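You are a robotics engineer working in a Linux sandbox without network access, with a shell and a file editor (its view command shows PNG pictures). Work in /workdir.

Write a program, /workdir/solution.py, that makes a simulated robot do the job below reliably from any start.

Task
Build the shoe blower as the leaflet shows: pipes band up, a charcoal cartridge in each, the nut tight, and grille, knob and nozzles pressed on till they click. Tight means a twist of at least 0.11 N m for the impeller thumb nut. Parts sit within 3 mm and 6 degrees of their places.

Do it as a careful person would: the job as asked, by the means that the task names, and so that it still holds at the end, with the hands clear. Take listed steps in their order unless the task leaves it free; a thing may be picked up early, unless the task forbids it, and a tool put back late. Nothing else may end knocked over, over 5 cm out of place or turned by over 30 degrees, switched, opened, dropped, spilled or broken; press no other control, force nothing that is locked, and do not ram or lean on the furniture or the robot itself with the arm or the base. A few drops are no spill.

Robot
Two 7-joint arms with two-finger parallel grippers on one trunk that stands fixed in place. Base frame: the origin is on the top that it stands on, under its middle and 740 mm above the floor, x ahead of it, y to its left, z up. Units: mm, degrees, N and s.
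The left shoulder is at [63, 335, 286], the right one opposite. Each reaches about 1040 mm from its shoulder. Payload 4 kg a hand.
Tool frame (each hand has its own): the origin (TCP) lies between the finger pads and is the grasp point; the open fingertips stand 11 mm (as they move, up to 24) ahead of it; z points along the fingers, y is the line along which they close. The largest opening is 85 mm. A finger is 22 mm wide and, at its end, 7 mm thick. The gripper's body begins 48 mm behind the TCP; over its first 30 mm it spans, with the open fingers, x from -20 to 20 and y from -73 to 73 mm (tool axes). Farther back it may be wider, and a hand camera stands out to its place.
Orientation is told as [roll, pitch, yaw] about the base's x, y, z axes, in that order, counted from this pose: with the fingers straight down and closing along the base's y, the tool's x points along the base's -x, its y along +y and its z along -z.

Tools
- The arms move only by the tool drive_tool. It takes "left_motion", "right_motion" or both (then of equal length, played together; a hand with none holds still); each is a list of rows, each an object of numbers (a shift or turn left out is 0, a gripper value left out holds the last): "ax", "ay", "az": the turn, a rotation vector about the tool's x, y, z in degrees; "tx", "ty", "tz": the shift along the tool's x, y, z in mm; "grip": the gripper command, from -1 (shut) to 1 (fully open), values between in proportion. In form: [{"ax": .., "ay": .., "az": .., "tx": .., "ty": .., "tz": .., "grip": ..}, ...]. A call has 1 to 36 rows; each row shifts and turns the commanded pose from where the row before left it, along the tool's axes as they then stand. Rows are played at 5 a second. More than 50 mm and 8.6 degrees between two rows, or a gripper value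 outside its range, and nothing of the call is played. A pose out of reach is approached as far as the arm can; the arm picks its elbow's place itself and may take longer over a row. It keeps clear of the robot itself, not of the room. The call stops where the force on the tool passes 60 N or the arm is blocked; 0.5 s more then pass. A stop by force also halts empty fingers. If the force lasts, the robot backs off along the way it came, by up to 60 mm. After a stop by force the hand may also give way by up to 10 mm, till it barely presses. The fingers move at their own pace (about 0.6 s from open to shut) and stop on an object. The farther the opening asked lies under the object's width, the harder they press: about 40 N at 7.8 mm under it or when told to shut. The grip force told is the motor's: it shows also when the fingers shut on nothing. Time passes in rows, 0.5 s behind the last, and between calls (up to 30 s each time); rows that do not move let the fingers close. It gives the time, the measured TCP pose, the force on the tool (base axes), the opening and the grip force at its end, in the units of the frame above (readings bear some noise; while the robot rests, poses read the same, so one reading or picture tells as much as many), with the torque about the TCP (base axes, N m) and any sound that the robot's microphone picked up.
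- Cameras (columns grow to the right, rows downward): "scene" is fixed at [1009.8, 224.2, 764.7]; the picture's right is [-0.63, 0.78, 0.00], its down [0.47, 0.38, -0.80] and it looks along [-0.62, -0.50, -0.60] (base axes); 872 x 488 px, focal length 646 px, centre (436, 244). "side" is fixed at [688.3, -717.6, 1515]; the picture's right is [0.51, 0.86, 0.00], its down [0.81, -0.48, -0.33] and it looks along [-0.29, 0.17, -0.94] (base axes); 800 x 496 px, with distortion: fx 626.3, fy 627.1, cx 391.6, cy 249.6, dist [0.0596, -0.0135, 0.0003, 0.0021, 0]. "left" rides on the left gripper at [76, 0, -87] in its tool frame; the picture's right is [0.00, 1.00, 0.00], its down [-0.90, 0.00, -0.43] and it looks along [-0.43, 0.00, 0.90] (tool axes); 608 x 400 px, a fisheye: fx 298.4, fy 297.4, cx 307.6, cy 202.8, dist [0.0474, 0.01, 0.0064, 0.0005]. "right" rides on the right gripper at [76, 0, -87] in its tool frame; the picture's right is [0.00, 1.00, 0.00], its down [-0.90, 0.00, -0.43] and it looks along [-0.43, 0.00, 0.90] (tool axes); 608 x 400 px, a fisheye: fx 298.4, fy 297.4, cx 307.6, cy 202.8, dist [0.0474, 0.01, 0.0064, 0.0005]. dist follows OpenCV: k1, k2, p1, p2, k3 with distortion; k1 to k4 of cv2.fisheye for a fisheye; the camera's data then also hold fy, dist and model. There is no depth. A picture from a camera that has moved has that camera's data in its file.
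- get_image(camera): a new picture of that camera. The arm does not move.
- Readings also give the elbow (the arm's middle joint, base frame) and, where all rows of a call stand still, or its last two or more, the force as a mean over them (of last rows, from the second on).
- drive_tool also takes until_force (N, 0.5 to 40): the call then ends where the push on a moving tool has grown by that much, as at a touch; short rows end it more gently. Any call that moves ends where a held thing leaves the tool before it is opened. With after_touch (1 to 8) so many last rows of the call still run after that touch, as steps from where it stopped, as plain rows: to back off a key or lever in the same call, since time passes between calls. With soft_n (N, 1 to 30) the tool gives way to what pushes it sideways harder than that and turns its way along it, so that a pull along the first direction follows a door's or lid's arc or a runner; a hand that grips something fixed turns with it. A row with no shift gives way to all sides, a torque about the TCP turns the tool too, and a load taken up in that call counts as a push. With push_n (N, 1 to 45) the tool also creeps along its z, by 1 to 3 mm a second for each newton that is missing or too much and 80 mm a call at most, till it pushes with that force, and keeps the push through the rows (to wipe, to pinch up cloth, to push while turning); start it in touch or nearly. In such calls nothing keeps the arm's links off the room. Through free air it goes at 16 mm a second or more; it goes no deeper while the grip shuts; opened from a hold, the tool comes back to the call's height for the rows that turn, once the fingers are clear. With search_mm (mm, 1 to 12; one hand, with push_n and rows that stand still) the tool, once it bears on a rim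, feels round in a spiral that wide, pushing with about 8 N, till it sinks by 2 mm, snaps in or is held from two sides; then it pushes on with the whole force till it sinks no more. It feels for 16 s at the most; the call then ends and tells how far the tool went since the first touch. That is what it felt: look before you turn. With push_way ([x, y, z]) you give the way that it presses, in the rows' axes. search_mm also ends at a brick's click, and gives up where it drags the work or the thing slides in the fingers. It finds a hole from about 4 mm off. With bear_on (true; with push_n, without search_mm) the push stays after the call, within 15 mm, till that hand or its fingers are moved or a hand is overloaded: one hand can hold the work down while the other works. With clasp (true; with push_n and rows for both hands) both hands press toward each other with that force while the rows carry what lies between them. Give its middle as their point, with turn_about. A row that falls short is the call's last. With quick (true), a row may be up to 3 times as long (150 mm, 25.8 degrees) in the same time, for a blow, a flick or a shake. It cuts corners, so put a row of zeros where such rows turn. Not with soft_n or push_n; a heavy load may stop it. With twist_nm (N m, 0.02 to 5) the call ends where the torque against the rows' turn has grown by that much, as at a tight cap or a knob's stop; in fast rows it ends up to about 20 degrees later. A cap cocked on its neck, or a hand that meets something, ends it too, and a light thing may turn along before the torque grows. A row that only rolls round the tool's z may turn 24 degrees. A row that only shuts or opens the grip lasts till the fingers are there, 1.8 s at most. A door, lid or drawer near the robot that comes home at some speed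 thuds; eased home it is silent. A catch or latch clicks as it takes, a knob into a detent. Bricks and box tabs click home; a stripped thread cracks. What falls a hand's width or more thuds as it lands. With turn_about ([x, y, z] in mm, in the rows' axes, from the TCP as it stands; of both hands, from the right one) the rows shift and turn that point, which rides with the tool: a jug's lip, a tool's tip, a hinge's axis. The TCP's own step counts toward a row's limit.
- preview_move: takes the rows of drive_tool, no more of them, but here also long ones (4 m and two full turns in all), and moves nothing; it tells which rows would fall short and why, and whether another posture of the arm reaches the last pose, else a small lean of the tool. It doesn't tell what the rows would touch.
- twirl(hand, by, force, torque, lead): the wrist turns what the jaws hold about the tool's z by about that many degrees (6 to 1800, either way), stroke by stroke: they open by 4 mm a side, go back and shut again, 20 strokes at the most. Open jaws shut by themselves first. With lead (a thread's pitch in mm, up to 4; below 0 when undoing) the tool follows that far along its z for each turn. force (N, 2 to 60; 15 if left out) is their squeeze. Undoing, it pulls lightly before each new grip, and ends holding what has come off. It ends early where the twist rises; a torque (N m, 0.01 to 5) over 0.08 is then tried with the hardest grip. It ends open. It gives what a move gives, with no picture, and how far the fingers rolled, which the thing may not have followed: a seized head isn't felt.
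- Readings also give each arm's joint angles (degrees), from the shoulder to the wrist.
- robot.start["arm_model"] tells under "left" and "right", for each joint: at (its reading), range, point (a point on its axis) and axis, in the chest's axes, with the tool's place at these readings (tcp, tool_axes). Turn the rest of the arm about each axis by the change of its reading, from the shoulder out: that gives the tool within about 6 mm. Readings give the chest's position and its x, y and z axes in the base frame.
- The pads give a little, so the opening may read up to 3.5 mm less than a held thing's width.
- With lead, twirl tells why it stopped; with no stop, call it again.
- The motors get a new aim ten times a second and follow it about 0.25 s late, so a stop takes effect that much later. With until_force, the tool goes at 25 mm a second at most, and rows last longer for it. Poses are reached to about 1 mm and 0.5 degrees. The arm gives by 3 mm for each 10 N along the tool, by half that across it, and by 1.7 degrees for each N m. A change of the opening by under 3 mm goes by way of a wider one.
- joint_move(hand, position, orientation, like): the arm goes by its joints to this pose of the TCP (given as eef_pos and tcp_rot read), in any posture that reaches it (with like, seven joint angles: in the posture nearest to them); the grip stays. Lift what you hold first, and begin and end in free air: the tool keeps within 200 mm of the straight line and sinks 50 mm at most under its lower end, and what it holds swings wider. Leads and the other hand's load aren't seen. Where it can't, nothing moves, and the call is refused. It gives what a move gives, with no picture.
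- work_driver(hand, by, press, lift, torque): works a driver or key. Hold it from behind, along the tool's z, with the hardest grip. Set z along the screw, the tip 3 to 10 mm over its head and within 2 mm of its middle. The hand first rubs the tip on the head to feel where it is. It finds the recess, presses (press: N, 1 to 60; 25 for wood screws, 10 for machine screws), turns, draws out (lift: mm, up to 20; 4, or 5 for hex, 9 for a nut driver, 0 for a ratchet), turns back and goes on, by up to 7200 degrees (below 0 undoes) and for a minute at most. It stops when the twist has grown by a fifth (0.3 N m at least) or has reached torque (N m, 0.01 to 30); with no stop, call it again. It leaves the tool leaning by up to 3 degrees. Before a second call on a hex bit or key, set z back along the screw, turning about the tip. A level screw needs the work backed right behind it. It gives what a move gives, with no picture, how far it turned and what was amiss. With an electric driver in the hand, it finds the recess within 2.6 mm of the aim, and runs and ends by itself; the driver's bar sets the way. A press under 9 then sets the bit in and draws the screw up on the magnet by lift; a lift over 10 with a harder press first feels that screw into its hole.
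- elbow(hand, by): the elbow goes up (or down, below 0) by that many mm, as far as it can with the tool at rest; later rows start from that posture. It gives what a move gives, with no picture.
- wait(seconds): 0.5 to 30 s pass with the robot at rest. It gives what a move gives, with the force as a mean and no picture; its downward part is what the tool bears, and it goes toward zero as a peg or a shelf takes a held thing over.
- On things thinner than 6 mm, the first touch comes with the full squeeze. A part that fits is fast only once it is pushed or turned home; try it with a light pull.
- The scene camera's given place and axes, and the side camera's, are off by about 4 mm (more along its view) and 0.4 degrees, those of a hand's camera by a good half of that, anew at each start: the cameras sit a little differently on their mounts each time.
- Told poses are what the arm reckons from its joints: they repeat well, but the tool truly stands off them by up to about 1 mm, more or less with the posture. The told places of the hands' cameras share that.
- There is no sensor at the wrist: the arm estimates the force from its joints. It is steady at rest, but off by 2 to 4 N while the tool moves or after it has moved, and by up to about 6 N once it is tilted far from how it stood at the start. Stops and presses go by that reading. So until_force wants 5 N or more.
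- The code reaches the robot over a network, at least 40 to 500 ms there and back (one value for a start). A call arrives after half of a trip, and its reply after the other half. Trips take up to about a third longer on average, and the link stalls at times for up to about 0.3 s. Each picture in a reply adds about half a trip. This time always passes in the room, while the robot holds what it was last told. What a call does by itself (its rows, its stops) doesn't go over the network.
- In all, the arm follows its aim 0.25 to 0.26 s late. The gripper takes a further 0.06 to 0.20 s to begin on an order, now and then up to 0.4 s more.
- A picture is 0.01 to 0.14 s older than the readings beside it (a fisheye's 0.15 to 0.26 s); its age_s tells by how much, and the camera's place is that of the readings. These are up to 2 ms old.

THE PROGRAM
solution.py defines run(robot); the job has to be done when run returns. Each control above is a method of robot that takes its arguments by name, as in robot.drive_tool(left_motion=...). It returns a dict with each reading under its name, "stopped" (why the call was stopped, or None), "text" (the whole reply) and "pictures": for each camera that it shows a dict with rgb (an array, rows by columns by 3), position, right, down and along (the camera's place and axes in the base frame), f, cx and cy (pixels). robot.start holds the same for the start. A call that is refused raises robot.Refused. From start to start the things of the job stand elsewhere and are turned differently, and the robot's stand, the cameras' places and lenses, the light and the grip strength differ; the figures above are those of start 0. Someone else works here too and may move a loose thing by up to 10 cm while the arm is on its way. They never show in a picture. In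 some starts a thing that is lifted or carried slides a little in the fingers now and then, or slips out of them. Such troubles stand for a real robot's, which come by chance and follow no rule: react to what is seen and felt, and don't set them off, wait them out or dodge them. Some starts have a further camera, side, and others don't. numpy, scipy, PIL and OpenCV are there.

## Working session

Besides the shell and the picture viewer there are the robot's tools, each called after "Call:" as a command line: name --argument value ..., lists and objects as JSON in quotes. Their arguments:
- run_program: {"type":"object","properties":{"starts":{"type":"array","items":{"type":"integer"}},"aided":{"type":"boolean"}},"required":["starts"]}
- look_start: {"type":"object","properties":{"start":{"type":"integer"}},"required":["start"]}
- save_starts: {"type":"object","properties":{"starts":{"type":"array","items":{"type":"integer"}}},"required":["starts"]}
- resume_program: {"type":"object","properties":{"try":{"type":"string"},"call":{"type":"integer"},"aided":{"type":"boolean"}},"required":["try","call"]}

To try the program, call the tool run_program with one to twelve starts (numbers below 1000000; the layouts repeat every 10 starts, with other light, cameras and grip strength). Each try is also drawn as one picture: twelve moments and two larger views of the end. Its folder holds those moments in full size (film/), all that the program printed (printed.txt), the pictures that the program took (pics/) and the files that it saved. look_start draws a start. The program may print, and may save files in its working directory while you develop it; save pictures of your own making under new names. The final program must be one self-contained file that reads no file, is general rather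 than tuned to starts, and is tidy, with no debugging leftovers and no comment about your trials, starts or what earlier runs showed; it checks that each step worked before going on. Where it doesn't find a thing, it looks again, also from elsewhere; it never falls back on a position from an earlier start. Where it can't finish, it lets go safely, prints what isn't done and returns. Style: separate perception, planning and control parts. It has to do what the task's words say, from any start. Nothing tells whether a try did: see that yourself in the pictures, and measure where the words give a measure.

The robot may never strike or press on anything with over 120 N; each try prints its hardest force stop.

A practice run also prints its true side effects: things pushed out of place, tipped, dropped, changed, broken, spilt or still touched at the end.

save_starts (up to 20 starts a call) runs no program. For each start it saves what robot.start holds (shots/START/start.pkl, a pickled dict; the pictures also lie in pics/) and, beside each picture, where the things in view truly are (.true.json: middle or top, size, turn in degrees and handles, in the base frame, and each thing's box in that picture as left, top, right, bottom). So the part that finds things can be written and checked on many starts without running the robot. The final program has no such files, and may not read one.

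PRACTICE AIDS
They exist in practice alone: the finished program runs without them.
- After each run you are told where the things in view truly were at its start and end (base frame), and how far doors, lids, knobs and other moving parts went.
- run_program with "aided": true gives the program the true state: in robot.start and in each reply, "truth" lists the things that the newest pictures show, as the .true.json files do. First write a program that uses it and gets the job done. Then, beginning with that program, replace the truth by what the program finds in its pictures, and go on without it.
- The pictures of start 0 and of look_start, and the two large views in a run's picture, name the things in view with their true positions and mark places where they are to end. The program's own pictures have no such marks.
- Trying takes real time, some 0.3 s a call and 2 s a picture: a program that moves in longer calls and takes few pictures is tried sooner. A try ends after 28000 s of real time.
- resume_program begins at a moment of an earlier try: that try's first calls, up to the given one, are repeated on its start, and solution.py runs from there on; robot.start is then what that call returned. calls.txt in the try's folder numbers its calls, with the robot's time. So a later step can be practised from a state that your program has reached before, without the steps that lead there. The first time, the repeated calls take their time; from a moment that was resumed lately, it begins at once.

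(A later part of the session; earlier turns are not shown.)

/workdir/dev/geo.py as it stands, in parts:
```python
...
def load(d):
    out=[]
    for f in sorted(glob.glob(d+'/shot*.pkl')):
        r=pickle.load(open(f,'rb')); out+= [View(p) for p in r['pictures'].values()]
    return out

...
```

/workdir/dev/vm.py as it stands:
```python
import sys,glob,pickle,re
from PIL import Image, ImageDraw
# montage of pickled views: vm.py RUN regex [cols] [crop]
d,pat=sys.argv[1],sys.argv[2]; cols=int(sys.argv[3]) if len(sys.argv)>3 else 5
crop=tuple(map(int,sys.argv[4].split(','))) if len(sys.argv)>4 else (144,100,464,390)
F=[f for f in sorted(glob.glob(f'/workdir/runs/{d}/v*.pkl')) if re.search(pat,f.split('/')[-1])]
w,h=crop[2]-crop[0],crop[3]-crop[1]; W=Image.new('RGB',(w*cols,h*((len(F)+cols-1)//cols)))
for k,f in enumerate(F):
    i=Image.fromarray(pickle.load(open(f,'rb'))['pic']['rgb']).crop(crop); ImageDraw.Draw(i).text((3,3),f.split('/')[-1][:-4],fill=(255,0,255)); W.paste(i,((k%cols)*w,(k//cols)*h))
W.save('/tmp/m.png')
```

```bash
cd /workdir && cut -c1-330 runs/010_start7/log.txt | sed "s/'name': //; s/'centre': //; s/T \[[^]]*\]//" | awk '!/truth/ || !seen[$0]++'; python3 dev/vm.py 010_start7 'up_|above|_in|done|shut' 5 144,60,464,380
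```

```text
   part filter pad [ 523.66 -408.64   -0.01] 0.92
down           t=386.6 at [ 523.8 -408.6   27.2] aim-at [-0.1 -0.   0.8] F [0.6, -0.5, 1.3]  op 65.2 0.0 |  {}
shut           t=388.3 at [ 524.6 -408.6   28.1] aim-at [-0.9 -0.  -0.1] F [0.3, 0.1, 1.8]  op 38.8 4.2 |  {}
up             t=390.2 at [ 523.8 -409.1   71.6] aim-at [-0.1  0.5  0.4] F [1.2, 0.0, -1.2]  op 38.8 3.6 |  {}
      truth {'filter pad', [523.0, -409.0, 50.0], 'yaw': 128.0, 'tilt': 0, 'foot_top_z': [43.0, 57.0]}
   base [ 443.12 -173.44   -0.41] 132.05 0.77 0.43
above          t=396.0 at [ 501.6 -181.7  139.2] aim-at [-0.1  0.3  0.8] F [0.4, -0.1, 0.4]  op 38.8 3.5 |  {}
      truth {'filter pad', [501.0, -182.0, 118.0], 'yaw': 180.0, 'tilt': 0, 'foot_top_z': [111.0, 125.0]}
touch          t=398.5 at [ 502.5 -181.4  126.9] aim-at [-1.  -0.   0.1] F [0.0, -0.4, 2.0]  op 38.8 3.2 |  {}
      truth {'filter pad', [502.0, -182.0, 106.0], 'yaw': 179.0, 'tilt': 0, 'foot_top_z': [99.0, 113.0]}
open           t=400.3 at [ 501.5 -181.6  126.5] aim-at [-0.   0.2  0.5] F [0.1, -0.6, -0.8]  op 65.6 0.1 |  {}
up             t=402.0 at [ 501.6 -181.9  186.4] aim-at [-0.1  0.5  0.6] F [-0.6, -0.2, -0.2]  op 65.6 0.0 |  {}
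   part grille [ 412.49 -367.69   -0.46] 0.94
down           t=409.2 at [ 412.9 -367.5   22.8] aim-at [-0.4 -0.2  0.2] F [0.4, 0.1, 2.0]  op 74.4 0.0 |  {}
shut           t=411.4 at [ 413.1 -367.5   23.1] aim-at [-0.6 -0.2 -0.1] F [0.5, -0.1, 1.6]  op 56.0 33.4 |  {}
up             t=413.3 at [ 412.8 -367.9   67.2] aim-at [-0.3  0.2 -0.2] F [1.1, 0.4, -0.7]  op 56.0 32.6 |  {}
      truth {'intake grille', [413.0, -368.0, 51.0], 'yaw': 119.0, 'tilt': 0, 'foot_top_z': [44.0, 58.0]}
   base [ 443.18 -173.86   -0.21] 132.08 0.63 0.45
above          t=418.7 at [ 501.5 -182.3  144.4] aim-at [0.  0.5 0.6] F [-0.2, -1.0, 1.8]  op 56.0 32.8 |  {}
      truth {'intake grille', [501.0, -182.0, 129.0], 'yaw': 117.0, 'tilt': 0, 'foot_top_z': [121.0, 136.0]}
touch          t=422.5 at [ 502.2 -181.7  127.2] aim-at [0. 0. 0.] F [-0.8, -3.1, 2.1]  op 56.0 32.4 | stopped in row 13 : FORCE {'heard': 'snap'}
      truth {'intake grille', [502.0, -182.0, 111.0], 'yaw': 117.0, 'tilt': 0, 'foot_top_z': [104.0, 118.0]}
open           t=424.0 at [ 502.2 -181.7  127.1] aim-at [0.  0.  0.1] F [-0.6, -2.8, 1.2]  op 74.0 0.0 |  {}
up             t=425.7 at [ 501.4 -181.8  187.2] aim-at [0.8 0.1 0. ] F [-0.8, 0.3, -1.5]  op 74.4 0.1 |  {}
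   part pipe [ 242.45 -166.59    9.83] 0.92
down           t=434.7 at [ 242.9 -166.5  129.8] aim-at [-0.4 -0.1  0.2] F [-0.4, -0.4, 0.8]  op 48.0 0.1 |  {}
shut           t=436.5 at [ 243.  -166.4  130. ] aim-at [-0.5 -0.2  0. ] F [-0.4, -0.5, 0.8]  op 32.0 32.6 |  {}
up             t=439.9 at [ 242.8 -167.   289.3] aim-at [-0.3  0.4  0.7] F [0.9, -0.3, -1.2]  op 32.0 32.9 |  {}
      truth {'air pipe', [242.0, -167.0, 234.0], 'yaw': 143.0, 'tilt': 0, 'foot_top_z': [169.0, 299.0]}
      truth {'air pipe', [190.0, -127.0, 75.0], 'yaw': 143.0, 'tilt': 0, 'foot_top_z': [10.0, 140.0]}
      truth {'air pipe', [139.0, -88.0, 75.0], 'yaw': 143.0, 'tilt': 0, 'foot_top_z': [10.0, 140.0]}
      truth {'air pipe', [87.0, -49.0, 75.0], 'yaw': 143.0, 'tilt': 0, 'foot_top_z': [10.0, 140.0]}
   base [ 443.18 -174.21   -0.22] 132.12 0.87 0.94
above          t=445.8 at [ 382.1 -177.8  209.3] aim-at [-0.5  0.5  0.7] F [1.0, -0.4, -1.6]  op 32.0 32.6 |  {}
      truth {'air pipe', [382.0, -178.0, 155.0], 'yaw': -138.0, 'tilt': 0, 'foot_top_z': [89.0, 220.0]}
touch          t=450.8 at [ 382.3 -177.8  178. ] aim-at [0. 0. 0.] F [0.8, -0.2, 0.2]  op 32.0 32.4 | stopped in row 19 : FORCE {}
      truth {'air pipe', [382.0, -178.0, 123.0], 'yaw': -138.0, 'tilt': 0, 'foot_top_z': [58.0, 188.0]}
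open           t=452.3 at [ 382.4 -177.7  177.9] aim-at [-0.1 -0.1  0.1] F [1.0, 0.1, 0.1]  op 48.0 0.0 |  {}
up             t=454.2 at [ 381.7 -178.   258.1] aim-at [ 0.6  0.2 -0.1] F [0.8, -0.2, -1.8]  op 48.0 0.1 |  {}
   part cartridge [318.91 -27.41  -0.05] 0.79
down           t=461.6 at [318.6 -26.6  51.8] aim-at [ 0.3 -0.8  0.2] F [0.5, -0.7, 1.8]  op 40.0 0.1 |  {}
shut           t=463.3 at [318.7 -26.7  52.6] aim-at [ 0.2 -0.7 -0.6] F [0.5, -0.6, 2.5]  op 23.2 32.8 |  {}
up             t=465.6 at [318.7 -27.2 122.7] aim-at [ 0.2 -0.2 -0.7] F [0.0, -1.0, -0.9]  op 23.2 33.1 |  {}
      truth {'charcoal cartridge', [318.0, -28.0, 90.0], 'yaw': 149.0, 'tilt': 1, 'foot_top_z': [70.0, 110.0]}
      truth {'charcoal cartridge', [326.0, 49.0, 20.0], 'yaw': 110.0, 'tilt': 0, 'foot_top_z': [0.0, 40.0]}
      truth {'charcoal cartridge', [276.0, 140.0, 20.0], 'yaw': 114.0, 'tilt': 0, 'foot_top_z': [0.0, 40.0]}
      truth {'charcoal cartridge', [131.0, 107.0, 20.0], 'yaw': 111.0, 'tilt': 0, 'foot_top_z': [0.0, 40.0]}
   base [ 443.35 -174.02   -0.09] 132.16 0.94 1.0
above          t=471.8 at [ 381.3 -177.2  250. ] aim-at [0.4 0.  0. ] F [0.9, -0.5, 0.2]  op 23.2 32.8 |  {}
      truth {'charcoal cartridge', [380.0, -178.0, 218.0], 'yaw': 142.0, 'tilt': 1, 'foot_top_z': [198.0, 238.0]}
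touch          t=477.3 at [ 382.4 -177.3  214.4] aim-at [0. 0. 0.] F [0.6, -1.6, -0.5]  op 23.2 32.9 | stopped in row 22 : FORCE {}
      truth {'charcoal cartridge', [381.0, -178.0, 182.0], 'yaw': 142.0, 'tilt': 1, 'foot_top_z': [162.0, 202.0]}
open           t=478.8 at [ 381.  -177.3  214.6] aim-at [ 1.4  0.  -0.2] F [0.5, -1.1, -0.3]  op 40.0 0.0 |  {}
up             t=480.6 at [ 381.9 -177.2  274.1] aim-at [ 0.5 -0.1  0.3] F [0.3, -0.5, -0.6]  op 40.0 0.0 |  {}
      truth {'charcoal cartridge', [381.0, -178.0, 182.0], 'yaw': 141.0, 'tilt': 0, 'foot_top_z': [162.0, 202.0]}
   part nozzle [254.93  39.29   0.14] 0.71
down           t=489.1 at [255.3  38.9  28.4] aim-at [-0.4  0.4 -0.4] F [0.7, -0.9, 0.4]  op 57.2 0.2 |  {}
shut           t=491.3 at [255.4  38.8  28.2] aim-at [-0.5  0.5 -0.2] F [0.4, -1.0, 0.2]  op 40.8 32.6 |  {}
up             t=493.6 at [255.1  38.8 102.9] aim-at [-0.2  0.5 -0.4] F [0.1, 0.7, -1.1]  op 40.8 31.9 |  {}
      truth {'air nozzle', [249.0, -59.0, 22.0], 'yaw': 122.0, 'tilt': 0, 'foot_top_z': [0.0, 45.0]}
      truth {'air nozzle', [255.0, 40.0, 97.0], 'yaw': 134.0, 'tilt': 0, 'foot_top_z': [75.0, 119.0]}
   base [ 442.98 -174.29   -0.46] 132.19 0.99 1.0
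above          t=500.5 at [ 381.5 -177.5  228.1] aim-at [-0.1  0.  -0.1] F [0.4, 0.7, 0.5]  op 40.8 32.8 |  {}
touch          t=503.2 at [ 382.  -177.5  219. ] aim-at [0. 0. 0.] F [-1.3, -0.6, 1.7]  op 40.8 32.8 | stopped in row 8 : FORCE {}
again15        t=505.4 at [ 382.4 -177.6  214.9] aim-at [-0.4  0.1 -5.9] F [-2.0, -0.6, 14.4]  op 40.8 32.7 |  {}
again20        t=507.5 at [ 383.  -177.   207.4] aim-at [-1.  -0.5 -8.4] F [-0.9, 0.0, 19.2]  op 40.8 32.4 |  {}
open           t=509.8 at [ 382.8 -176.9  207.4] aim-at [-0.8 -0.6 -8.4] F [0.3, 0.2, 2.7]  op 56.8 0.1 |  {}
up             t=511.6 at [ 381.4 -177.5  259.4] aim-at [ 0.6  0.  -0.4] F [-1.4, 0.3, -1.1]  op 56.8 0.1 |  {}
```

View /tmp/m.png

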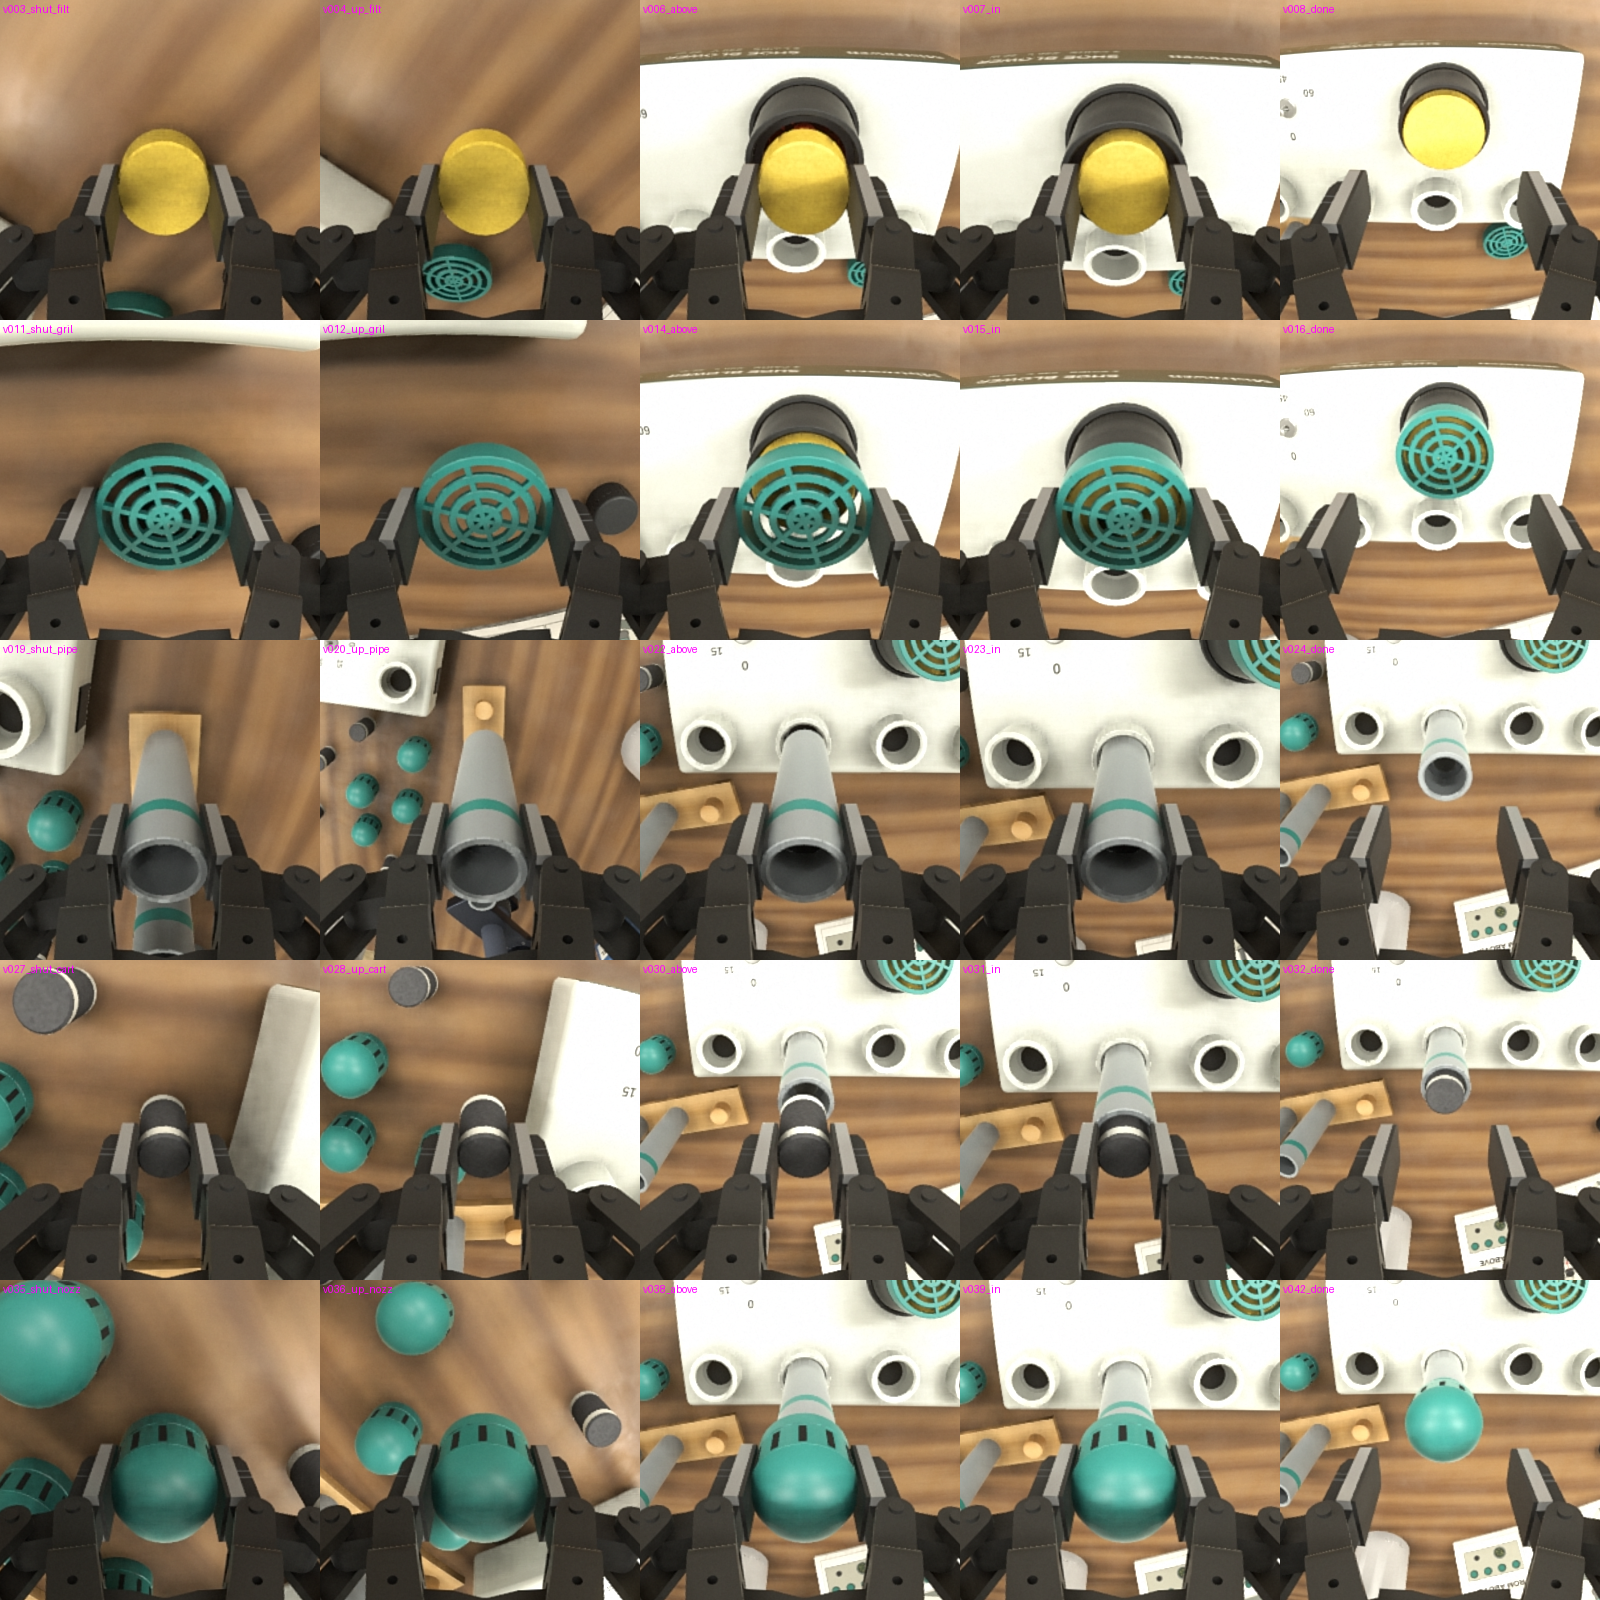

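```bash
cd /workdir && python3 - <<'EOF'
import pickle,glob,cv2,numpy as np
F=sorted(glob.glob('runs/010_start7/v*.pkl'))[-6:]
ims=[]
for f in F:
    d=pickle.load(open(f,'rb')); print(f,d['at'],[(t['name'],t['centre'],t['tilt']) for t in d['truth'] if t['centre'][2]>100])
    ims.append(cv2.resize(d['pic']['rgb'][100:340,224:384],None,fx=2.5,fy=2.5,interpolation=cv2.INTER_CUBIC))
cv2.imwrite('/tmp/m.png',np.hstack(ims[1:])[...,::-1])
EOF
ls runs/010_start7/film
```

```text
runs/010_start7/v037_hover.pkl [ 381.9 -177.3  243.5] [('filter pad', [501.0, -182.0, 106.0], 0), ('air pipe', [382.0, -178.0, 123.0], 0), ('charcoal cartridge', [381.0, -178.0, 182.0], 0), ('intake grille', [502.0, -182.0, 111.0], 0)]
runs/010_start7/v038_above.pkl [ 381.5 -177.5  228.1] [('filter pad', [501.0, -182.0, 106.0], 0), ('air pipe', [382.0, -178.0, 123.0], 0), ('charcoal cartridge', [381.0, -178.0, 182.0], 0), ('intake grille', [502.0, -182.0, 111.0], 0)]
runs/010_start7/v039_in.pkl [ 382.  -177.5  219. ] [('filter pad', [501.0, -182.0, 106.0], 0), ('air pipe', [382.0, -178.0, 123.0], 0), ('charcoal cartridge', [382.0, -178.0, 182.0], 0), ('intake grille', [502.0, -182.0, 111.0], 0)]
runs/010_start7/v040_p.pkl [ 382.4 -177.6  214.9] [('filter pad', [501.0, -182.0, 106.0], 0), ('air pipe', [382.0, -178.0, 123.0], 0), ('charcoal cartridge', [383.0, -178.0, 182.0], 3), ('intake grille', [502.0, -182.0, 111.0], 0)]
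runs/010_start7/v041_p.pkl [ 383.  -177.   207.4] [('filter pad', [501.0, -182.0, 106.0], 0), ('air pipe', [383.0, -177.0, 123.0], 0), ('charcoal cartridge', [384.0, -177.0, 183.0], 4), ('intake grille', [502.0, -182.0, 111.0], 0)]
runs/010_start7/v042_done.pkl [ 381.4 -177.5  259.4] [('filter pad', [501.0, -182.0, 106.0], 0), ('air pipe', [382.0, -178.0, 123.0], 0), ('charcoal cartridge', [382.0, -177.0, 183.0], 4), ('intake grille', [502.0, -182.0, 111.0], 0)]
00_336s.png
01_355s.png
02_355s.png
03_374s.png
04_394s.png
05_417s.png
06_417s.png
07_440s.png
08_463s.png
09_489s.png
10_489s.png
11_513s.png
```

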